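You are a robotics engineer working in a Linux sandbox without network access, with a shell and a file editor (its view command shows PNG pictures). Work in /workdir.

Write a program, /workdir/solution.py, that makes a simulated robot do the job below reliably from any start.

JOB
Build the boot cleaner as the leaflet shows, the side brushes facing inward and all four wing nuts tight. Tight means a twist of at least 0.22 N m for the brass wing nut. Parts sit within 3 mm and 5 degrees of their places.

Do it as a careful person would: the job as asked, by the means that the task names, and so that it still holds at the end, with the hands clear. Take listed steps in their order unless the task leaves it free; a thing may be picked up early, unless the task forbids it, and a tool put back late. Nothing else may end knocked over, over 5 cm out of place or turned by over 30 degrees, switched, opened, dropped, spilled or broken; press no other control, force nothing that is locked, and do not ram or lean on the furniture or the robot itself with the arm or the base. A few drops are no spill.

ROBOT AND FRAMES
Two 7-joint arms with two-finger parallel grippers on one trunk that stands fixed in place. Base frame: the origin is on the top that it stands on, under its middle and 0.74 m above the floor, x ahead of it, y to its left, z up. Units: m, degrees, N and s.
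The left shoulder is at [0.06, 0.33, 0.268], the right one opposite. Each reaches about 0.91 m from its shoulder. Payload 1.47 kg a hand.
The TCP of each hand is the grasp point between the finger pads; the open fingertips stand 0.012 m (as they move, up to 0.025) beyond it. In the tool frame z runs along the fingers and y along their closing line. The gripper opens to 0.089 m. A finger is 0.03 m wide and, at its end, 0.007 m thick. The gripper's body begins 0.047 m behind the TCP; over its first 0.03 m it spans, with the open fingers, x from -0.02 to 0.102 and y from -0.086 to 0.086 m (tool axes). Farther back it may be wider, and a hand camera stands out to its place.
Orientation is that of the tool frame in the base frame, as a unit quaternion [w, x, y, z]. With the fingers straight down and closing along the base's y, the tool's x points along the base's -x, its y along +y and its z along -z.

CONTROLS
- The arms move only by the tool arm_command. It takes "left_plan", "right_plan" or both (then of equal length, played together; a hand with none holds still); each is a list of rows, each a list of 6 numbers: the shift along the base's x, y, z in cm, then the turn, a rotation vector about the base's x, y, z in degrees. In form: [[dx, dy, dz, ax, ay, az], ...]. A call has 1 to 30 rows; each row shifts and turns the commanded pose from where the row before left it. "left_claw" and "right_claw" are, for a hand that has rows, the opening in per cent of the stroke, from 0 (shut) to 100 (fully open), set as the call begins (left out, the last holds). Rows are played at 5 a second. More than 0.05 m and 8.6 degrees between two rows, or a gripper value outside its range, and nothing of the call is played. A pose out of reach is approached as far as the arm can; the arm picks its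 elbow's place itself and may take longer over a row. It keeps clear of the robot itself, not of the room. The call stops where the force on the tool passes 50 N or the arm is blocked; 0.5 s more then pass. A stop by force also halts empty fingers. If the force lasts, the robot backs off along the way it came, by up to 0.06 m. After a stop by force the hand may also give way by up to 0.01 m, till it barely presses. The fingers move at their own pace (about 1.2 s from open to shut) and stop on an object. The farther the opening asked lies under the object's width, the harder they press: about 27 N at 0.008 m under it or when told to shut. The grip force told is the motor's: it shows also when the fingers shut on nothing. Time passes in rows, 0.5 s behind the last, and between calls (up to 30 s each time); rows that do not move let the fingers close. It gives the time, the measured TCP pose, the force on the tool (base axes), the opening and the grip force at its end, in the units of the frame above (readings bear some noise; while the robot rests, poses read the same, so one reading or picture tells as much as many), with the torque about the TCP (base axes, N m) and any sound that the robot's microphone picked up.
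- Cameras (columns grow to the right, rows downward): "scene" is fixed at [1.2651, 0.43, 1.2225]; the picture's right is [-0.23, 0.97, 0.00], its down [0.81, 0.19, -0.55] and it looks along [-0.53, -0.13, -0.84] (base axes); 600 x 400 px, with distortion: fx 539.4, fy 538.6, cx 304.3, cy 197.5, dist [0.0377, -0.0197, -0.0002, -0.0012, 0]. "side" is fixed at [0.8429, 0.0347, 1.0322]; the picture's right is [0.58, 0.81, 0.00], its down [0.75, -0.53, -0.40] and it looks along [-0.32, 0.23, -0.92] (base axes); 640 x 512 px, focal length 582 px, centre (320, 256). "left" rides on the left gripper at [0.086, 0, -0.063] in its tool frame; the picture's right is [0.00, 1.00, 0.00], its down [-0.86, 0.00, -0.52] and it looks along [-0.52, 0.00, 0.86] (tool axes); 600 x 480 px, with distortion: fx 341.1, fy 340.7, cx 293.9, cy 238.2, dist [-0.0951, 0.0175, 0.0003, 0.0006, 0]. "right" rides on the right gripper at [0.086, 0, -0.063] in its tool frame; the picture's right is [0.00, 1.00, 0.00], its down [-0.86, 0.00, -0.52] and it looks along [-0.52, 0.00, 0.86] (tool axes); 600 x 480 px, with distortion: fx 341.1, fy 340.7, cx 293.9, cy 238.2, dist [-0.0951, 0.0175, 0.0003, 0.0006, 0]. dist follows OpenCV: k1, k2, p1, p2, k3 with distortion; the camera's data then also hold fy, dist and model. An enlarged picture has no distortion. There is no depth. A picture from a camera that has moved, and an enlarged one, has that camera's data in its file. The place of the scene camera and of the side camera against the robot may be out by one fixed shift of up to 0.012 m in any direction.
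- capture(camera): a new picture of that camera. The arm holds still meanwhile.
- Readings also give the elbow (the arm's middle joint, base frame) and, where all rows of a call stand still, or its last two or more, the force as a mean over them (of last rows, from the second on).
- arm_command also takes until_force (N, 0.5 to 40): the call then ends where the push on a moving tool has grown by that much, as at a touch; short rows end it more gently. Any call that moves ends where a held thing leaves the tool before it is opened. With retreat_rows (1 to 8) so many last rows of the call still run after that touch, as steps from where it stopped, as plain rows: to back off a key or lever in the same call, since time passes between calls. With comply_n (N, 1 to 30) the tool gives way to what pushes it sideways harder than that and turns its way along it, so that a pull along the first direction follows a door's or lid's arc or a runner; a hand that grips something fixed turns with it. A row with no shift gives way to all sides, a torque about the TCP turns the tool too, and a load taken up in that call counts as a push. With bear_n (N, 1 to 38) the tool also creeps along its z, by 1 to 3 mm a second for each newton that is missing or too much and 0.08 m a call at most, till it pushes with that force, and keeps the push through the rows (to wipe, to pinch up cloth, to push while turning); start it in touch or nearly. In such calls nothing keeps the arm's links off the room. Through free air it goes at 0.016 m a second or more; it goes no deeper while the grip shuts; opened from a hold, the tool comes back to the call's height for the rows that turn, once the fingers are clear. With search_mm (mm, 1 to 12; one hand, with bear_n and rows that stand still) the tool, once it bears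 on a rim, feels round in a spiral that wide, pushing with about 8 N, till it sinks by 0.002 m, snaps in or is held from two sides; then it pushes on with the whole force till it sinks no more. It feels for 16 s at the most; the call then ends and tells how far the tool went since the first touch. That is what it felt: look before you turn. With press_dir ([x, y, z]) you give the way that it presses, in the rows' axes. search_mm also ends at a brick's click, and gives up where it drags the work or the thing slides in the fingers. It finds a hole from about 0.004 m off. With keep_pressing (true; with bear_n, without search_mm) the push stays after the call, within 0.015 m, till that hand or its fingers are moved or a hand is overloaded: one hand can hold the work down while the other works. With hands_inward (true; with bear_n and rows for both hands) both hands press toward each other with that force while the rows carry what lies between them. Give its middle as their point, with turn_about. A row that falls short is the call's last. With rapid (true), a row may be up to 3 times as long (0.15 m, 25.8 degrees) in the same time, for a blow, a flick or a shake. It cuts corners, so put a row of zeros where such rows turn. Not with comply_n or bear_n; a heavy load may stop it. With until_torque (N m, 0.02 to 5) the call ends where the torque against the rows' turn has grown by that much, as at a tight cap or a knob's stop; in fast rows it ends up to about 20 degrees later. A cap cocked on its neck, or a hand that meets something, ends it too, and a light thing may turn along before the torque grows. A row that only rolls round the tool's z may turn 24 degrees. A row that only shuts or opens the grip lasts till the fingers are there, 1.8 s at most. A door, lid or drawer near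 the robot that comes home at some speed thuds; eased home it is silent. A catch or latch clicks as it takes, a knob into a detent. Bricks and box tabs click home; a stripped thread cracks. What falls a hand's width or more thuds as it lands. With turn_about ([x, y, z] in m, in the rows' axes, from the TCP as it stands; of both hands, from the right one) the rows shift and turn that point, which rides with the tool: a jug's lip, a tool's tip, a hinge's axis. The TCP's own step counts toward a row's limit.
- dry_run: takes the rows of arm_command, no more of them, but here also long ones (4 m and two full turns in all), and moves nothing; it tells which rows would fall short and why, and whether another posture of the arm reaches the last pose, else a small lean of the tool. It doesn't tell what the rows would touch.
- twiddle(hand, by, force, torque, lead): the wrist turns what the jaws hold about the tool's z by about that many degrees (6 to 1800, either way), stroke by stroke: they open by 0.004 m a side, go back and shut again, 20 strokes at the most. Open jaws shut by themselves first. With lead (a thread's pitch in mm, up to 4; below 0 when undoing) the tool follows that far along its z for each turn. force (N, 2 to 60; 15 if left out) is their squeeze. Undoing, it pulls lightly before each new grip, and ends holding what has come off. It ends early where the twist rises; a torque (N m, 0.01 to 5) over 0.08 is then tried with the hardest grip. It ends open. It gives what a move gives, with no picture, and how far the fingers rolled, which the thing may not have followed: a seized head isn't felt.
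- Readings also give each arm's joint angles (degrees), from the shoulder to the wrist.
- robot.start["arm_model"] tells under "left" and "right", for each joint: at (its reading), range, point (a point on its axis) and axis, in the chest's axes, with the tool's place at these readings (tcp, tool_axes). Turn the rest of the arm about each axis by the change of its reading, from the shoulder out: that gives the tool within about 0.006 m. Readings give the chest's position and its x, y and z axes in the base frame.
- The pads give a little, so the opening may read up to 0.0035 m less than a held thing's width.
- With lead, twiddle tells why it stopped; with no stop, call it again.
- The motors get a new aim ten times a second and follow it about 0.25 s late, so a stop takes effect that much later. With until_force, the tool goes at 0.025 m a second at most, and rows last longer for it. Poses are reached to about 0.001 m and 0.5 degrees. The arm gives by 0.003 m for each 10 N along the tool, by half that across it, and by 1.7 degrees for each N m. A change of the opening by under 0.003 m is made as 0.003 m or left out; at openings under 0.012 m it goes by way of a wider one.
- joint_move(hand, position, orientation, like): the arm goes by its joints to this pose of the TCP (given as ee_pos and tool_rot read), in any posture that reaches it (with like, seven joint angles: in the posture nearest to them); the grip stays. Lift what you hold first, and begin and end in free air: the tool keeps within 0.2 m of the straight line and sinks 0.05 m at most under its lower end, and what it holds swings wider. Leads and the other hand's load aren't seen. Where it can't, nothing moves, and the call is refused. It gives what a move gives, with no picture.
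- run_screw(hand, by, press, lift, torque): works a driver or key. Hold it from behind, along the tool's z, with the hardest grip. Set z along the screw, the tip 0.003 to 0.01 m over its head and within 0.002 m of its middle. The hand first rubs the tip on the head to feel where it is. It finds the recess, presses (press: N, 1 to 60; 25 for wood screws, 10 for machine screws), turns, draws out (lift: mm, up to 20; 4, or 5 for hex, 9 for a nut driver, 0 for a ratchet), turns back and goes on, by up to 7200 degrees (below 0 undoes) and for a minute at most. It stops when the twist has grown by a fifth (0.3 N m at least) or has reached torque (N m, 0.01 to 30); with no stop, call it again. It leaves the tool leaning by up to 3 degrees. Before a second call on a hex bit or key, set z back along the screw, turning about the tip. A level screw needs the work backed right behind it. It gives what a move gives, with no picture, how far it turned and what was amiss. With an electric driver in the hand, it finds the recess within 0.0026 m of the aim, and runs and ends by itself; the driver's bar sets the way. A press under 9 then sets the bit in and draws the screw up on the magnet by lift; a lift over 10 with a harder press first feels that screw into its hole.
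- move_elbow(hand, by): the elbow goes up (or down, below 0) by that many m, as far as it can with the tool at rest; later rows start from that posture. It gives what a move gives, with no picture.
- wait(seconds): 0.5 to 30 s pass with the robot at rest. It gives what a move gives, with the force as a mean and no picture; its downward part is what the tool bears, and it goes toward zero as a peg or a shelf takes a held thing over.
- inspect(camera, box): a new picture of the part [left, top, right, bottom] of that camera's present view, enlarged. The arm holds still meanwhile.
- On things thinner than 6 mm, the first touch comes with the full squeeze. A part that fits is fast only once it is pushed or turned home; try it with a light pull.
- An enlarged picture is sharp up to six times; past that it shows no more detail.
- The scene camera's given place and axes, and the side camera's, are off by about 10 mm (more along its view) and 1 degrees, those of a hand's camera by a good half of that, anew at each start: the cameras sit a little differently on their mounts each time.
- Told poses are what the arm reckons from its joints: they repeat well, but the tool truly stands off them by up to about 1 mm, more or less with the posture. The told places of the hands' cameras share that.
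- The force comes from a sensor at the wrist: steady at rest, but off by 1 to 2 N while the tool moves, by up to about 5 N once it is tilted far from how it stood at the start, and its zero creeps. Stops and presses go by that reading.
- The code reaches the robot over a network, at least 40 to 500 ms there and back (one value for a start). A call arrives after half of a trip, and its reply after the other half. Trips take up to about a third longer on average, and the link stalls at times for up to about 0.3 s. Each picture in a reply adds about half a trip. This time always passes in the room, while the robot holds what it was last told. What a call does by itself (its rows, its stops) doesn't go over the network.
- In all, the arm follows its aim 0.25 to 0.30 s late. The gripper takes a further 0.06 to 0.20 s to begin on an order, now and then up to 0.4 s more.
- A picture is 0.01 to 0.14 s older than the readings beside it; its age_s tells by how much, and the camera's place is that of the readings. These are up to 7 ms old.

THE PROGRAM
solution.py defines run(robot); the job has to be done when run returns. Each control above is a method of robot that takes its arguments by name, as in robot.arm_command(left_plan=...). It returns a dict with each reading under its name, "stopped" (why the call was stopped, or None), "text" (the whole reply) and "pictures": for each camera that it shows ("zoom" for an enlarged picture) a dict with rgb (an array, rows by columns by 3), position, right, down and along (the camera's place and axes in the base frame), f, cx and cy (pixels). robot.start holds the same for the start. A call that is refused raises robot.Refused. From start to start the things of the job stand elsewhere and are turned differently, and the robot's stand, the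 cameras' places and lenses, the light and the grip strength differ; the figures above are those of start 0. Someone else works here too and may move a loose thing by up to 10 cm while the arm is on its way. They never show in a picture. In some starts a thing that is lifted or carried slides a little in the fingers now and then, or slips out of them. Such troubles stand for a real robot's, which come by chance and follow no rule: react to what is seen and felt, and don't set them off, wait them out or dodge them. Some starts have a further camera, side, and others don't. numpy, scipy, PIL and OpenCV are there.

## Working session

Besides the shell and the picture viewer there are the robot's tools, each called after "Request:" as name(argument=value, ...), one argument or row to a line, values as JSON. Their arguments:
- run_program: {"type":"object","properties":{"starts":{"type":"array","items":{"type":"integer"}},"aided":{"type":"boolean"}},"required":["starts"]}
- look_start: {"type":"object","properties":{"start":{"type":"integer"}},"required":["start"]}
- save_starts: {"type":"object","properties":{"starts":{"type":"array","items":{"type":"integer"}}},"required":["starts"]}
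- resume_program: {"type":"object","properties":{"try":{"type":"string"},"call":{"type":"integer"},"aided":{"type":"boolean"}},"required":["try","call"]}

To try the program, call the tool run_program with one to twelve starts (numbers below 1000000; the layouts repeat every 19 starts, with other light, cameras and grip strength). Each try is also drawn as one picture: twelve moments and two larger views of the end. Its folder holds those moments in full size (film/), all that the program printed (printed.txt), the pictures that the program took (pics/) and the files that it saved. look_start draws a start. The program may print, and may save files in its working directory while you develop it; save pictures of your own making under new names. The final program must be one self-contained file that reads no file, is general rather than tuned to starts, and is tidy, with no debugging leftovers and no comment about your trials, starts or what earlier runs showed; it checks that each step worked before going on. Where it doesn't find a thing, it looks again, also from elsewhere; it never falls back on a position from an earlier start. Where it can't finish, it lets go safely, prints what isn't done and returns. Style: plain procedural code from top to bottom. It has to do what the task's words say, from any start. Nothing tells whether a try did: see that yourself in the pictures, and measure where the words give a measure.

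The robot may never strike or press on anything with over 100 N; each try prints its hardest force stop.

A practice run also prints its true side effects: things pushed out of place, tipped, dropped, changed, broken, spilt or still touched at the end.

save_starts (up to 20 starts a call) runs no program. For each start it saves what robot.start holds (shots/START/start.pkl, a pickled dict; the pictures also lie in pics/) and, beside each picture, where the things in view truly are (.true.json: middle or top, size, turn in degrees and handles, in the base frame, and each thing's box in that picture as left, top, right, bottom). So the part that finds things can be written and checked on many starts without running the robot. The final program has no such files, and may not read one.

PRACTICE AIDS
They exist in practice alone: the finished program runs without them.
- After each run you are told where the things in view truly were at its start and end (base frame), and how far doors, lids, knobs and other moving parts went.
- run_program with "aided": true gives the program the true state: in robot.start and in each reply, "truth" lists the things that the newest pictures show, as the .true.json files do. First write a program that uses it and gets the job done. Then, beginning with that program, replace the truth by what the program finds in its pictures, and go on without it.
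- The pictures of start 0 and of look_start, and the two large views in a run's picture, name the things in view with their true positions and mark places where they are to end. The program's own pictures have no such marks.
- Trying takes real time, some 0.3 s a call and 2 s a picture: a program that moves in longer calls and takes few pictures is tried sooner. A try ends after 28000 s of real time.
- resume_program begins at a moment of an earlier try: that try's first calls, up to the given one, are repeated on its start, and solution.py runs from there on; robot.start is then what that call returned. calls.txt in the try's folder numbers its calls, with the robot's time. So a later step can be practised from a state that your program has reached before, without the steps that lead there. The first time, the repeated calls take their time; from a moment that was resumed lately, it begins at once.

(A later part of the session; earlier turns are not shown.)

Request:
run_program(
  starts=[134,135,136,138,140,141,142,143,145,146,148,150],
)

```text
start 134: the program ran to its end; ended at 2218 s after 1321 calls; force stops 4, the hardest at 50 N; side effects: none; picture: runs/027_start134/film.png
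truly, at the start (base frame, m): sole brush middle [0.385, 0.223, 0.03], turned 45.0 degrees; sole brush middle [0.342, 0.179, 0.03], turned 45.0 degrees; sole brush middle [0.654, 0.491, 0.03], turned 45.0 degrees; sole brush middle [0.698, 0.535, 0.03], turned 45.0 degrees; side brush middle [0.291, 0.128, 0.029], turned 45.0 degrees; top rail middle [0.243, 0.08, 0.021], turned 45.0 degrees; side brush middle [0.749, 0.586, 0.029], turned -135.0 degrees; top rail middle [0.797, 0.634, 0.021], turned 45.0 degrees; spacer sleeve middle [0.421, 0.091, 0.034], turned 37.0 degrees; spacer sleeve middle [0.385, 0.031, 0.034], turned 44.0 degrees; spacer sleeve middle [0.742, 0.403, 0.034], turned 91.0 degrees; spacer sleeve middle [0.808, 0.436, 0.034], turned 23.0 degrees; brass wing nut middle [0.683, 0.211, 0.009], turned 142.0 degrees; brass wing nut middle [0.644, 0.173, 0.008], turned -65.0 degrees; brass wing nut middle [0.702, 0.262, 0.017], turned 98.0 degrees; brass wing nut middle [0.541, 0.127, 0.017], turned 104.0 degrees
truly, at the end (base frame, m): sole brush middle [0.513, 0.328, 0.038], turned 45.0 degrees; sole brush middle [0.478, 0.293, 0.038], turned 45.0 degrees; sole brush middle [0.548, 0.363, 0.038], turned 45.0 degrees; sole brush middle [0.584, 0.399, 0.038], turned 45.0 degrees; side brush middle [0.458, 0.273, 0.087], turned 45.0 degrees; top rail middle [0.447, 0.262, 0.111], turned 45.0 degrees; side brush middle [0.604, 0.42, 0.087], turned -135.0 degrees; top rail middle [0.615, 0.43, 0.111], turned -135.0 degrees; spacer sleeve middle [0.483, 0.227, 0.042], turned 11.0 degrees; spacer sleeve middle [0.411, 0.298, 0.042], turned 107.0 degrees; spacer sleeve middle [0.649, 0.394, 0.042], turned 128.0 degrees; spacer sleeve middle [0.578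, 0.466, 0.042], turned 41.0 degrees; brass wing nut middle [0.649, 0.394, 0.126], turned 161.0 degrees; brass wing nut middle [0.578, 0.465, 0.126], turned 169.0 degrees; brass wing nut middle [0.482, 0.227, 0.126], turned 141.0 degrees; brass wing nut middle [0.411, 0.298, 0.126], turned 155.0 degrees
The boot cleaner is built and its wing nuts are tight.
calls 1321 time 2217.7 cpu 178

start 135: the program ran to its end; ended at 1627 s after 1008 calls; force stops 0; side effects: none; picture: runs/027_start135/film.png
truly, at the start (base frame, m): sole brush middle [0.385, 0.223, 0.03], turned 45.0 degrees; sole brush middle [0.342, 0.179, 0.03], turned 45.0 degrees; sole brush middle [0.654, 0.491, 0.03], turned 45.0 degrees; sole brush middle [0.698, 0.535, 0.03], turned 45.0 degrees; side brush middle [0.291, 0.128, 0.029], turned 45.0 degrees; top rail middle [0.243, 0.08, 0.021], turned 45.0 degrees; side brush middle [0.853, 0.458, 0.029], turned 137.0 degrees; top rail middle [0.797, 0.634, 0.021], turned 45.0 degrees; spacer sleeve middle [0.476, 0.101, 0.034], turned -11.0 degrees; spacer sleeve middle [0.609, 0.26, 0.034], turned -88.0 degrees; spacer sleeve middle [0.58, 0.215, 0.034], turned 40.0 degrees; spacer sleeve middle [0.792, 0.486, 0.034], turned -124.0 degrees; brass wing nut middle [0.425, 0.013, 0.017], turned 40.0 degrees; brass wing nut middle [0.512, 0.063, 0.017], turned 43.0 degrees; brass wing nut middle [0.535, 0.144, 0.017], turned 165.0 degrees; brass wing nut middle [0.77, 0.385, 0.017], turned 51.0 degrees
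truly, at the end (base frame, m): sole brush middle [0.513, 0.329, 0.038], turned 45.0 degrees; sole brush middle [0.478, 0.294, 0.038], turned 45.0 degrees; sole brush middle [0.548, 0.365, 0.038], turned 45.0 degrees; sole brush middle [0.583, 0.4, 0.038], turned 45.0 degrees; side brush middle [0.457, 0.273, 0.087], turned 45.0 degrees; top rail middle [0.448, 0.263, 0.111], turned 45.0 degrees; side brush middle [0.604, 0.421, 0.087], turned -135.0 degrees; top rail middle [0.615, 0.43, 0.111], turned 45.0 degrees; spacer sleeve middle [0.412, 0.298, 0.042], turned -146.0 degrees; spacer sleeve middle [0.649, 0.394, 0.042], turned -86.0 degrees; spacer sleeve middle [0.482, 0.227, 0.042], turned 10.0 degrees; spacer sleeve middle [0.578, 0.466, 0.042], turned 168.0 degrees; brass wing nut middle [0.578, 0.466, 0.126], turned 174.0 degrees; brass wing nut middle [0.649, 0.395, 0.126], turned 163.0 degrees; brass wing nut middle [0.482, 0.228, 0.126], turned 144.0 degrees; brass wing nut middle [0.411, 0.299, 0.126], turned 159.0 degrees
The boot cleaner is built and its wing nuts are tight.
calls 1008 time 1627.3 cpu 125

start 136: the program ran to its end; ended at 1640 s after 972 calls; force stops 0; side effects: none; picture: runs/027_start136/film.png
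truly, at the start (base frame, m): sole brush middle [0.385, 0.223, 0.03], turned 45.0 degrees; sole brush middle [0.292, 0.207, 0.03], turned 48.0 degrees; sole brush middle [0.654, 0.491, 0.03], turned 45.0 degrees; sole brush middle [0.698, 0.535, 0.03], turned 45.0 degrees; side brush middle [0.291, 0.128, 0.029], turned 45.0 degrees; top rail middle [0.243, 0.08, 0.021], turned 45.0 degrees; side brush middle [0.706, 0.624, 0.029], turned -125.0 degrees; top rail middle [0.797, 0.634, 0.021], turned 45.0 degrees; spacer sleeve middle [0.559, 0.204, 0.034], turned 142.0 degrees; spacer sleeve middle [0.431, 0.053, 0.034], turned 88.0 degrees; spacer sleeve middle [0.742, 0.375, 0.034], turned 103.0 degrees; spacer sleeve middle [0.774, 0.453, 0.034], turned -153.0 degrees; brass wing nut middle [0.817, 0.389, 0.017], turned -157.0 degrees; brass wing nut middle [0.521, 0.085, 0.017], turned 173.0 degrees; brass wing nut middle [0.843, 0.435, 0.017], turned 165.0 degrees; brass wing nut middle [0.699, 0.273, 0.017], turned 47.0 degrees
truly, at the end (base frame, m): sole brush middle [0.512, 0.33, 0.038], turned 45.0 degrees; sole brush middle [0.476, 0.294, 0.038], turned 45.0 degrees; sole brush middle [0.547, 0.364, 0.038], turned 45.0 degrees; sole brush middle [0.582, 0.4, 0.038], turned 46.0 degrees; side brush middle [0.456, 0.272, 0.087], turned 45.0 degrees; top rail middle [0.446, 0.263, 0.111], turned 45.0 degrees; side brush middle [0.603, 0.42, 0.087], turned -135.0 degrees; top rail middle [0.612, 0.431, 0.111], turned -135.0 degrees; spacer sleeve middle [0.482, 0.228, 0.042], turned 123.0 degrees; spacer sleeve middle [0.411, 0.298, 0.042], turned 40.0 degrees; spacer sleeve middle [0.648, 0.396, 0.042], turned 128.0 degrees; spacer sleeve middle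 [0.577, 0.467, 0.042], turned -111.0 degrees; brass wing nut middle [0.648, 0.395, 0.126], turned -13.0 degrees; brass wing nut middle [0.411, 0.299, 0.126], turned 149.0 degrees; brass wing nut middle [0.577, 0.466, 0.126], turned -7.0 degrees; brass wing nut middle [0.481, 0.228, 0.126], turned -34.0 degrees
The boot cleaner is built and its wing nuts are tight.
calls 972 time 1639.5 cpu 119

start 138: the program ran to its end; ended at 1517 s after 930 calls; force stops 0; side effects: none; picture: runs/027_start138/film.png
truly, at the start (base frame, m): sole brush middle [0.385, 0.223, 0.03], turned 45.0 degrees; sole brush middle [0.342, 0.179, 0.03], turned 45.0 degrees; sole brush middle [0.654, 0.491, 0.03], turned 45.0 degrees; sole brush middle [0.698, 0.535, 0.03], turned 45.0 degrees; side brush middle [0.291, 0.128, 0.029], turned 45.0 degrees; top rail middle [0.243, 0.08, 0.021], turned 45.0 degrees; side brush middle [0.749, 0.586, 0.029], turned -135.0 degrees; top rail middle [0.797, 0.634, 0.021], turned 45.0 degrees; spacer sleeve middle [0.5, 0.122, 0.034], turned 179.0 degrees; spacer sleeve middle [0.57, 0.216, 0.034], turned 129.0 degrees; spacer sleeve middle [0.679, 0.301, 0.034], turned 88.0 degrees; spacer sleeve middle [0.798, 0.477, 0.034], turned 102.0 degrees; brass wing nut middle [0.394, -0.002, 0.017], turned -161.0 degrees; brass wing nut middle [0.544, 0.163, 0.02], turned 45.0 degrees; brass wing nut middle [0.646, 0.167, 0.008], turned -38.0 degrees; brass wing nut middle [0.672, 0.219, 0.017], turned 91.0 degrees
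truly, at the end (base frame, m): sole brush middle [0.514, 0.329, 0.038], turned 45.0 degrees; sole brush middle [0.478, 0.294, 0.038], turned 45.0 degrees; sole brush middle [0.549, 0.364, 0.038], turned 45.0 degrees; sole brush middle [0.584, 0.4, 0.038], turned 45.0 degrees; side brush middle [0.458, 0.273, 0.087], turned 45.0 degrees; top rail middle [0.447, 0.263, 0.111], turned 45.0 degrees; side brush middle [0.605, 0.42, 0.087], turned -135.0 degrees; top rail middle [0.615, 0.43, 0.111], turned 45.0 degrees; spacer sleeve middle [0.412, 0.298, 0.042], turned -139.0 degrees; spacer sleeve middle [0.483, 0.228, 0.042], turned 105.0 degrees; spacer sleeve middle [0.65, 0.395, 0.042], turned 40.0 degrees; spacer sleeve middle [0.578, 0.466, 0.042], turned 124.0 degrees; brass wing nut middle [0.579, 0.465, 0.126], turned 160.0 degrees; brass wing nut middle [0.412, 0.299, 0.126], turned 153.0 degrees; brass wing nut middle [0.649, 0.395, 0.126], turned -12.0 degrees; brass wing nut middle [0.483, 0.228, 0.126], turned 141.0 degrees
The boot cleaner is built and its wing nuts are tight.
calls 930 time 1517.3 cpu 111

start 140: the program ran to its end; ended at 1467 s after 928 calls; force stops 0; side effects: none; picture: runs/027_start140/film.png
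truly, at the start (base frame, m): sole brush middle [0.385, 0.223, 0.03], turned 45.0 degrees; sole brush middle [0.342, 0.179, 0.03], turned 45.0 degrees; sole brush middle [0.654, 0.491, 0.03], turned 45.0 degrees; sole brush middle [0.698, 0.535, 0.03], turned 45.0 degrees; side brush middle [0.291, 0.128, 0.029], turned 45.0 degrees; top rail middle [0.243, 0.08, 0.021], turned 45.0 degrees; side brush middle [0.749, 0.586, 0.029], turned -135.0 degrees; top rail middle [0.797, 0.634, 0.021], turned 45.0 degrees; spacer sleeve middle [0.423, 0.088, 0.034], turned -176.0 degrees; spacer sleeve middle [0.392, 0.04, 0.034], turned -66.0 degrees; spacer sleeve middle [0.804, 0.482, 0.034], turned -17.0 degrees; spacer sleeve middle [0.699, 0.338, 0.034], turned -106.0 degrees; brass wing nut middle [0.461, 0.037, 0.017], turned -71.0 degrees; brass wing nut middle [0.544, 0.119, 0.017], turned -5.0 degrees; brass wing nut middle [0.684, 0.194, 0.011], turned -127.0 degrees; brass wing nut middle [0.619, 0.164, 0.017], turned -175.0 degrees
truly, at the end (base frame, m): sole brush middle [0.513, 0.329, 0.038], turned 45.0 degrees; sole brush middle [0.478, 0.295, 0.038], turned 45.0 degrees; sole brush middle [0.548, 0.365, 0.038], turned 45.0 degrees; sole brush middle [0.583, 0.4, 0.038], turned 45.0 degrees; side brush middle [0.457, 0.274, 0.087], turned 45.0 degrees; top rail middle [0.448, 0.264, 0.111], turned 45.0 degrees; side brush middle [0.605, 0.42, 0.087], turned -135.0 degrees; top rail middle [0.614, 0.431, 0.111], turned -135.0 degrees; spacer sleeve middle [0.482, 0.228, 0.042], turned 178.0 degrees; spacer sleeve middle [0.412, 0.3, 0.042], turned 9.0 degrees; spacer sleeve middle [0.579, 0.466, 0.042], turned 6.0 degrees; spacer sleeve middle [0.649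, 0.394, 0.042], turned -62.0 degrees; brass wing nut middle [0.578, 0.466, 0.126], turned 174.0 degrees; brass wing nut middle [0.411, 0.299, 0.126], turned 154.0 degrees; brass wing nut middle [0.649, 0.395, 0.126], turned -32.0 degrees; brass wing nut middle [0.482, 0.228, 0.126], turned -36.0 degrees
The boot cleaner is built and its wing nuts are tight.
calls 928 time 1467.1 cpu 123

start 141: the program ran to its end; ended at 1533 s after 966 calls; force stops 0; side effects: none; picture: runs/027_start141/film.png
truly, at the start (base frame, m): sole brush middle [0.385, 0.223, 0.03], turned 45.0 degrees; sole brush middle [0.342, 0.179, 0.03], turned 45.0 degrees; sole brush middle [0.654, 0.491, 0.03], turned 45.0 degrees; sole brush middle [0.698, 0.535, 0.03], turned 45.0 degrees; side brush middle [0.291, 0.128, 0.029], turned 45.0 degrees; top rail middle [0.243, 0.08, 0.021], turned 45.0 degrees; side brush middle [0.675, 0.637, 0.029], turned -136.0 degrees; top rail middle [0.797, 0.634, 0.021], turned 45.0 degrees; spacer sleeve middle [0.682, 0.31, 0.034], turned 109.0 degrees; spacer sleeve middle [0.397, 0.08, 0.034], turned 27.0 degrees; spacer sleeve middle [0.744, 0.372, 0.034], turned -29.0 degrees; spacer sleeve middle [0.796, 0.488, 0.034], turned -49.0 degrees; brass wing nut middle [0.377, -0.012, 0.017], turned 2.0 degrees; brass wing nut middle [0.753, 0.313, 0.017], turned -17.0 degrees; brass wing nut middle [0.714, 0.258, 0.017], turned -58.0 degrees; brass wing nut middle [0.826, 0.37, 0.017], turned 105.0 degrees
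truly, at the end (base frame, m): sole brush middle [0.512, 0.329, 0.038], turned 45.0 degrees; sole brush middle [0.477, 0.294, 0.038], turned 45.0 degrees; sole brush middle [0.549, 0.364, 0.038], turned 45.0 degrees; sole brush middle [0.584, 0.4, 0.038], turned 45.0 degrees; side brush middle [0.457, 0.273, 0.087], turned 45.0 degrees; top rail middle [0.447, 0.263, 0.111], turned 45.0 degrees; side brush middle [0.605, 0.42, 0.087], turned -135.0 degrees; top rail middle [0.615, 0.43, 0.111], turned -135.0 degrees; spacer sleeve middle [0.649, 0.394, 0.042], turned 143.0 degrees; spacer sleeve middle [0.482, 0.227, 0.042], turned 11.0 degrees; spacer sleeve middle [0.579, 0.465, 0.042], turned -115.0 degrees; spacer sleeve middle [0.411, 0.299, 0.042], turned -106.0 degrees; brass wing nut middle [0.579, 0.465, 0.126], turned 171.0 degrees; brass wing nut middle [0.411, 0.299, 0.126], turned 134.0 degrees; brass wing nut middle [0.482, 0.228, 0.126], turned 145.0 degrees; brass wing nut middle [0.649, 0.395, 0.126], turned -16.0 degrees
The boot cleaner is built and its wing nuts are tight.
calls 966 time 1532.6 cpu 123

start 142: the program ran to its end; ended at 1554 s after 969 calls; force stops 0; side effects: none; picture: runs/027_start142/film.png
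truly, at the start (base frame, m): sole brush middle [0.385, 0.223, 0.03], turned 45.0 degrees; sole brush middle [0.342, 0.179, 0.03], turned 45.0 degrees; sole brush middle [0.654, 0.491, 0.03], turned 45.0 degrees; sole brush middle [0.698, 0.535, 0.03], turned 45.0 degrees; side brush middle [0.31, 0.12, 0.029], turned 51.0 degrees; top rail middle [0.243, 0.08, 0.021], turned 45.0 degrees; side brush middle [0.749, 0.586, 0.029], turned -135.0 degrees; top rail middle [0.797, 0.634, 0.021], turned 45.0 degrees; spacer sleeve middle [0.443, 0.107, 0.034], turned -66.0 degrees; spacer sleeve middle [0.4, 0.019, 0.034], turned -23.0 degrees; spacer sleeve middle [0.733, 0.408, 0.034], turned -69.0 degrees; spacer sleeve middle [0.792, 0.438, 0.034], turned 45.0 degrees; brass wing nut middle [0.772, 0.376, 0.017], turned -156.0 degrees; brass wing nut middle [0.742, 0.289, 0.017], turned 54.0 degrees; brass wing nut middle [0.463, 0.035, 0.017], turned -62.0 degrees; brass wing nut middle [0.648, 0.206, 0.017], turned -37.0 degrees
truly, at the end (base frame, m): sole brush middle [0.515, 0.329, 0.038], turned 45.0 degrees; sole brush middle [0.48, 0.293, 0.038], turned 45.0 degrees; sole brush middle [0.551, 0.364, 0.038], turned 45.0 degrees; sole brush middle [0.586, 0.399, 0.038], turned 45.0 degrees; side brush middle [0.459, 0.272, 0.087], turned 45.0 degrees; top rail middle [0.449, 0.263, 0.111], turned 45.0 degrees; side brush middle [0.606, 0.42, 0.087], turned -135.0 degrees; top rail middle [0.616, 0.43, 0.111], turned -135.0 degrees; spacer sleeve middle [0.484, 0.227, 0.042], turned -72.0 degrees; spacer sleeve middle [0.414, 0.298, 0.042], turned -55.0 degrees; spacer sleeve middle [0.651, 0.394, 0.042], turned -76.0 degrees; spacer sleeve middle [0.58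, 0.466, 0.042], turned 84.0 degrees; brass wing nut middle [0.651, 0.395, 0.126], turned -17.0 degrees; brass wing nut middle [0.413, 0.298, 0.126], turned 139.0 degrees; brass wing nut middle [0.58, 0.465, 0.126], turned 175.0 degrees; brass wing nut middle [0.484, 0.228, 0.126], turned 143.0 degrees
The boot cleaner is built and its wing nuts are tight.
calls 969 time 1553.7 cpu 112

start 143: the program ran to its end; ended at 2030 s after 1088 calls; force stops 0; side effects: none; picture: runs/027_start143/film.png
truly, at the start (base frame, m): sole brush middle [0.385, 0.223, 0.03], turned 45.0 degrees; sole brush middle [0.342, 0.179, 0.03], turned 45.0 degrees; sole brush middle [0.654, 0.491, 0.03], turned 45.0 degrees; sole brush middle [0.698, 0.535, 0.03], turned 45.0 degrees; side brush middle [0.291, 0.128, 0.029], turned 45.0 degrees; top rail middle [0.243, 0.08, 0.021], turned 45.0 degrees; side brush middle [0.749, 0.586, 0.029], turned -135.0 degrees; top rail middle [0.797, 0.634, 0.021], turned 45.0 degrees; spacer sleeve middle [0.404, 0.041, 0.034], turned -149.0 degrees; spacer sleeve middle [0.44, 0.115, 0.034], turned 97.0 degrees; spacer sleeve middle [0.681, 0.343, 0.034], turned 162.0 degrees; spacer sleeve middle [0.766, 0.442, 0.034], turned 125.0 degrees; brass wing nut middle [0.67, 0.274, 0.017], turned 12.0 degrees; brass wing nut middle [0.535, 0.129, 0.017], turned 24.0 degrees; brass wing nut middle [0.841, 0.464, 0.017], turned -58.0 degrees; brass wing nut middle [0.749, 0.302, 0.017], turned -152.0 degrees
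truly, at the end (base frame, m): sole brush middle [0.513, 0.33, 0.038], turned 45.0 degrees; sole brush middle [0.478, 0.295, 0.038], turned 45.0 degrees; sole brush middle [0.548, 0.365, 0.038], turned 45.0 degrees; sole brush middle [0.584, 0.4, 0.038], turned 45.0 degrees; side brush middle [0.458, 0.274, 0.087], turned 45.0 degrees; top rail middle [0.448, 0.264, 0.111], turned 45.0 degrees; side brush middle [0.605, 0.421, 0.087], turned -135.0 degrees; top rail middle [0.614, 0.432, 0.111], turned -135.0 degrees; spacer sleeve middle [0.412, 0.299, 0.042], turned 161.0 degrees; spacer sleeve middle [0.482, 0.228, 0.042], turned 51.0 degrees; spacer sleeve middle [0.649, 0.396, 0.042], turned -165.0 degrees; spacer sleeve middle [0.579, 0.465, 0.042], turned 151.0 degrees; brass wing nut middle [0.482, 0.229, 0.126], turned -52.0 degrees; brass wing nut middle [0.649, 0.395, 0.126], turned 166.0 degrees; brass wing nut middle [0.578, 0.466, 0.126], turned -7.0 degrees; brass wing nut middle [0.411, 0.299, 0.126], turned -31.0 degrees
The boot cleaner is built and its wing nuts are tight.
calls 1088 time 2029.8 cpu 245

start 145: the program ran to its end; ended at 1830 s after 987 calls; force stops 0; side effects: none; picture: runs/027_start145/film.png
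truly, at the start (base frame, m): sole brush middle [0.397, 0.184, 0.03], turned -134.0 degrees; sole brush middle [0.342, 0.179, 0.03], turned 45.0 degrees; sole brush middle [0.654, 0.491, 0.03], turned 45.0 degrees; sole brush middle [0.698, 0.535, 0.03], turned 45.0 degrees; side brush middle [0.291, 0.128, 0.029], turned 45.0 degrees; top rail middle [0.243, 0.08, 0.021], turned 45.0 degrees; side brush middle [0.825, 0.504, 0.029], turned -133.0 degrees; top rail middle [0.797, 0.634, 0.021], turned 45.0 degrees; spacer sleeve middle [0.54, 0.199, 0.034], turned -65.0 degrees; spacer sleeve middle [0.599, 0.241, 0.034], turned 22.0 degrees; spacer sleeve middle [0.716, 0.362, 0.034], turned -167.0 degrees; spacer sleeve middle [0.68, 0.325, 0.034], turned -46.0 degrees; brass wing nut middle [0.609, 0.169, 0.017], turned 94.0 degrees; brass wing nut middle [0.424, 0.005, 0.017], turned -171.0 degrees; brass wing nut middle [0.794, 0.363, 0.017], turned -147.0 degrees; brass wing nut middle [0.697, 0.225, 0.009], turned 169.0 degrees
truly, at the end (base frame, m): sole brush middle [0.513, 0.328, 0.038], turned -135.0 degrees; sole brush middle [0.477, 0.295, 0.038], turned 45.0 degrees; sole brush middle [0.548, 0.365, 0.038], turned 45.0 degrees; sole brush middle [0.583, 0.4, 0.038], turned 45.0 degrees; side brush middle [0.457, 0.273, 0.087], turned 44.0 degrees; top rail middle [0.447, 0.263, 0.111], turned 45.0 degrees; side brush middle [0.604, 0.42, 0.087], turned -135.0 degrees; top rail middle [0.613, 0.43, 0.111], turned -135.0 degrees; spacer sleeve middle [0.412, 0.299, 0.042], turned -25.0 degrees; spacer sleeve middle [0.482, 0.228, 0.042], turned 5.0 degrees; spacer sleeve middle [0.579, 0.466, 0.042], turned -110.0 degrees; spacer sleeve middle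 [0.649, 0.395, 0.042], turned -109.0 degrees; brass wing nut middle [0.482, 0.228, 0.126], turned 147.0 degrees; brass wing nut middle [0.649, 0.395, 0.126], turned 169.0 degrees; brass wing nut middle [0.578, 0.466, 0.126], turned 160.0 degrees; brass wing nut middle [0.411, 0.299, 0.126], turned 155.0 degrees
The boot cleaner is built and its wing nuts are tight.
calls 987 time 1829.7 cpu 112

start 146: the program ran to its end; ended at 1373 s after 848 calls; force stops 0; side effects: none; picture: runs/027_start146/film.png
truly, at the start (base frame, m): sole brush middle [0.423, 0.177, 0.03], turned -127.0 degrees; sole brush middle [0.342, 0.179, 0.03], turned 45.0 degrees; sole brush middle [0.654, 0.491, 0.03], turned 45.0 degrees; sole brush middle [0.698, 0.535, 0.03], turned 45.0 degrees; side brush middle [0.291, 0.128, 0.029], turned 45.0 degrees; top rail middle [0.243, 0.08, 0.021], turned 45.0 degrees; side brush middle [0.749, 0.586, 0.029], turned -135.0 degrees; top rail middle [0.797, 0.634, 0.021], turned 45.0 degrees; spacer sleeve middle [0.577, 0.197, 0.034], turned 100.0 degrees; spacer sleeve middle [0.401, 0.07, 0.034], turned 78.0 degrees; spacer sleeve middle [0.663, 0.322, 0.034], turned 107.0 degrees; spacer sleeve middle [0.792, 0.438, 0.034], turned 45.0 degrees; brass wing nut middle [0.628, 0.229, 0.017], turned 120.0 degrees; brass wing nut middle [0.365, -0.007, 0.017], turned -45.0 degrees; brass wing nut middle [0.724, 0.315, 0.017], turned 69.0 degrees; brass wing nut middle [0.584, 0.101, 0.011], turned -114.0 degrees
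truly, at the end (base frame, m): sole brush middle [0.512, 0.329, 0.038], turned -135.0 degrees; sole brush middle [0.476, 0.295, 0.038], turned 44.0 degrees; sole brush middle [0.547, 0.364, 0.038], turned 45.0 degrees; sole brush middle [0.583, 0.4, 0.038], turned 45.0 degrees; side brush middle [0.456, 0.273, 0.087], turned 45.0 degrees; top rail middle [0.447, 0.263, 0.111], turned 45.0 degrees; side brush middle [0.604, 0.419, 0.087], turned -134.0 degrees; top rail middle [0.613, 0.43, 0.111], turned -135.0 degrees; spacer sleeve middle [0.482, 0.228, 0.042], turned 82.0 degrees; spacer sleeve middle [0.411, 0.299, 0.042], turned 132.0 degrees; spacer sleeve middle [0.649, 0.395, 0.042], turned 113.0 degrees; spacer sleeve middle [0.579, 0.465, 0.042], turned 59.0 degrees; brass wing nut middle [0.481, 0.228, 0.126], turned 3.0 degrees; brass wing nut middle [0.578, 0.465, 0.126], turned 174.0 degrees; brass wing nut middle [0.411, 0.299, 0.126], turned 151.0 degrees; brass wing nut middle [0.648, 0.395, 0.126], turned -108.0 degrees
The boot cleaner is built and its wing nuts are tight.
calls 848 time 1373.3 cpu 91

start 148: the program ran to its end; ended at 1556 s after 944 calls; force stops 0; side effects: none; picture: runs/027_start148/film.png
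truly, at the start (base frame, m): sole brush middle [0.385, 0.223, 0.03], turned 45.0 degrees; sole brush middle [0.342, 0.179, 0.03], turned 45.0 degrees; sole brush middle [0.654, 0.491, 0.03], turned 45.0 degrees; sole brush middle [0.698, 0.535, 0.03], turned 45.0 degrees; side brush middle [0.291, 0.128, 0.029], turned 45.0 degrees; top rail middle [0.243, 0.08, 0.021], turned 45.0 degrees; side brush middle [0.696, 0.648, 0.029], turned -137.0 degrees; top rail middle [0.797, 0.634, 0.021], turned 45.0 degrees; spacer sleeve middle [0.434, 0.12, 0.034], turned -83.0 degrees; spacer sleeve middle [0.376, 0.051, 0.034], turned 28.0 degrees; spacer sleeve middle [0.709, 0.4, 0.034], turned -90.0 degrees; spacer sleeve middle [0.615, 0.277, 0.034], turned 45.0 degrees; brass wing nut middle [0.646, 0.235, 0.017], turned 135.0 degrees; brass wing nut middle [0.421, 0.001, 0.017], turned -138.0 degrees; brass wing nut middle [0.786, 0.309, 0.011], turned -99.0 degrees; brass wing nut middle [0.626, 0.162, 0.01], turned -121.0 degrees
truly, at the end (base frame, m): sole brush middle [0.513, 0.329, 0.038], turned 45.0 degrees; sole brush middle [0.477, 0.294, 0.038], turned 45.0 degrees; sole brush middle [0.549, 0.365, 0.038], turned 45.0 degrees; sole brush middle [0.584, 0.399, 0.038], turned 45.0 degrees; side brush middle [0.457, 0.273, 0.087], turned 45.0 degrees; top rail middle [0.448, 0.262, 0.111], turned 45.0 degrees; side brush middle [0.604, 0.421, 0.087], turned -135.0 degrees; top rail middle [0.614, 0.43, 0.111], turned -135.0 degrees; spacer sleeve middle [0.482, 0.227, 0.042], turned -88.0 degrees; spacer sleeve middle [0.412, 0.298, 0.042], turned 102.0 degrees; spacer sleeve middle [0.579, 0.466, 0.042], turned -26.0 degrees; spacer sleeve middle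 [0.649, 0.394, 0.042], turned 41.0 degrees; brass wing nut middle [0.482, 0.228, 0.126], turned 144.0 degrees; brass wing nut middle [0.411, 0.298, 0.126], turned 154.0 degrees; brass wing nut middle [0.578, 0.465, 0.126], turned -5.0 degrees; brass wing nut middle [0.649, 0.395, 0.126], turned 164.0 degrees
The boot cleaner is built and its wing nuts are tight.
calls 944 time 1555.5 cpu 121

start 150: the program ran to its end; ended at 1601 s after 934 calls; force stops 0; side effects: none; picture: runs/027_start150/film.png
truly, at the start (base frame, m): sole brush middle [0.35, 0.258, 0.03], turned 45.0 degrees; sole brush middle [0.306, 0.214, 0.03], turned 45.0 degrees; sole brush middle [0.619, 0.527, 0.03], turned 45.0 degrees; sole brush middle [0.663, 0.571, 0.03], turned 45.0 degrees; side brush middle [0.255, 0.163, 0.029], turned 45.0 degrees; top rail middle [0.207, 0.115, 0.021], turned 45.0 degrees; side brush middle [0.659, 0.672, 0.029], turned -133.0 degrees; top rail middle [0.762, 0.67, 0.021], turned 45.0 degrees; spacer sleeve middle [0.445, 0.163, 0.034], turned 45.0 degrees; spacer sleeve middle [0.368, 0.065, 0.034], turned 55.0 degrees; spacer sleeve middle [0.684, 0.449, 0.034], turned -65.0 degrees; spacer sleeve middle [0.705, 0.408, 0.034], turned -114.0 degrees; brass wing nut middle [0.509, 0.128, 0.017], turned -13.0 degrees; brass wing nut middle [0.28, 0.025, 0.017], turned 10.0 degrees; brass wing nut middle [0.587, 0.242, 0.017], turned -37.0 degrees; brass wing nut middle [0.732, 0.318, 0.008], turned -7.0 degrees
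truly, at the end (base frame, m): sole brush middle [0.477, 0.364, 0.038], turned 45.0 degrees; sole brush middle [0.442, 0.33, 0.038], turned 45.0 degrees; sole brush middle [0.513, 0.4, 0.038], turned 45.0 degrees; sole brush middle [0.548, 0.435, 0.038], turned 45.0 degrees; side brush middle [0.422, 0.308, 0.087], turned 45.0 degrees; top rail middle [0.412, 0.298, 0.111], turned 45.0 degrees; side brush middle [0.569, 0.456, 0.087], turned -135.0 degrees; top rail middle [0.579, 0.466, 0.111], turned -135.0 degrees; spacer sleeve middle [0.447, 0.263, 0.042], turned 39.0 degrees; spacer sleeve middle [0.376, 0.334, 0.042], turned 122.0 degrees; spacer sleeve middle [0.614, 0.43, 0.042], turned -123.0 degrees; spacer sleeve middle [0.543, 0.501, 0.042], turned 177.0 degrees; brass wing nut middle [0.376, 0.334, 0.126], turned 161.0 degrees; brass wing nut middle [0.543, 0.501, 0.126], turned 175.0 degrees; brass wing nut middle [0.447, 0.263, 0.126], turned 144.0 degrees; brass wing nut middle [0.614, 0.43, 0.126], turned 169.0 degrees
The boot cleaner is built and its wing nuts are tight.
calls 934 time 1600.7 cpu 106
```

```bash
cd /workdir && ls && ls runs 2>/dev/null | tail -5; cat dev/build.sh; wc -l src/*; cat dev/show.py
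```

```text
dev
pics
runs
shots
solution.py
src
start0
tmp
027_start143
027_start145
027_start146
027_start148
027_start150
#!/bin/bash
cd /workdir
if [ "$1" = final ]; then cat src/*.py | grep -v '"dbg' > solution.py; else cat src/*.py dev/hooks.py > solution.py; fi
python -c "
import ast,sys; ast.parse(open('solution.py').read())"; python -m pyflakes solution.py 2>/dev/null; wc -l solution.py
   82 src/a_geom.py
  142 src/b_model.py
   59 src/c_cam.py
   90 src/d_move.py
  116 src/e_see.py
  401 src/f_find.py
  302 src/g_plan.py
  316 src/h_handle.py
   95 src/i_nuts.py
 1603 total
"""show.py RUNGLOB [pattern|-] [nmin nmax] : compact view of dev.txt"""
import sys,re,glob
pat=sys.argv[2] if len(sys.argv)>2 and sys.argv[2]!='-' else None
if pat=='bad': pat='STOP|MISSED|NOGRIP|FAILED|EMPTY|search|NONE|hook|REFUSED|False$|Error'
lo,hi=(int(sys.argv[3]),int(sys.argv[4])) if len(sys.argv)>4 else (0,1e9)
W=int(sys.argv[5]) if len(sys.argv)>5 else 150
for f in sorted(glob.glob(f'/workdir/runs/{sys.argv[1]}/dev.txt'),key=lambda f:(f.split('/')[-2][:3],int(re.findall(r'start(\d+)',f)[0]))):
    print('==',f.split('/')[-2]); prev=''
    for l in open(f):
        l=l.rstrip(); m=re.match(r'\[(\d+) ',l)
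        if not m: print(l); continue
        p,prev=prev,l
        if 'EMPTY' in l and not re.search(r'\] (offer|run_down)',p):
            c=re.search(r'cl \[ *(-?[\d.]+)',l)
            if float(c.group(1))<20: continue
        if not lo<=int(m.group(1))<=hi or pat and not re.search(pat,l): continue
        l=re.sub(r'STOP stopped in row \d+ \(left hand\): ','STOP ',l); l=l.replace('; the commanded pose is now the measured one','').replace("'",'')
        l=re.sub(r'\[ +','[',re.sub(r' +',' ',l)); l=re.sub(r'\.(?=[ \]])','',l)
        print(l[:W])
```

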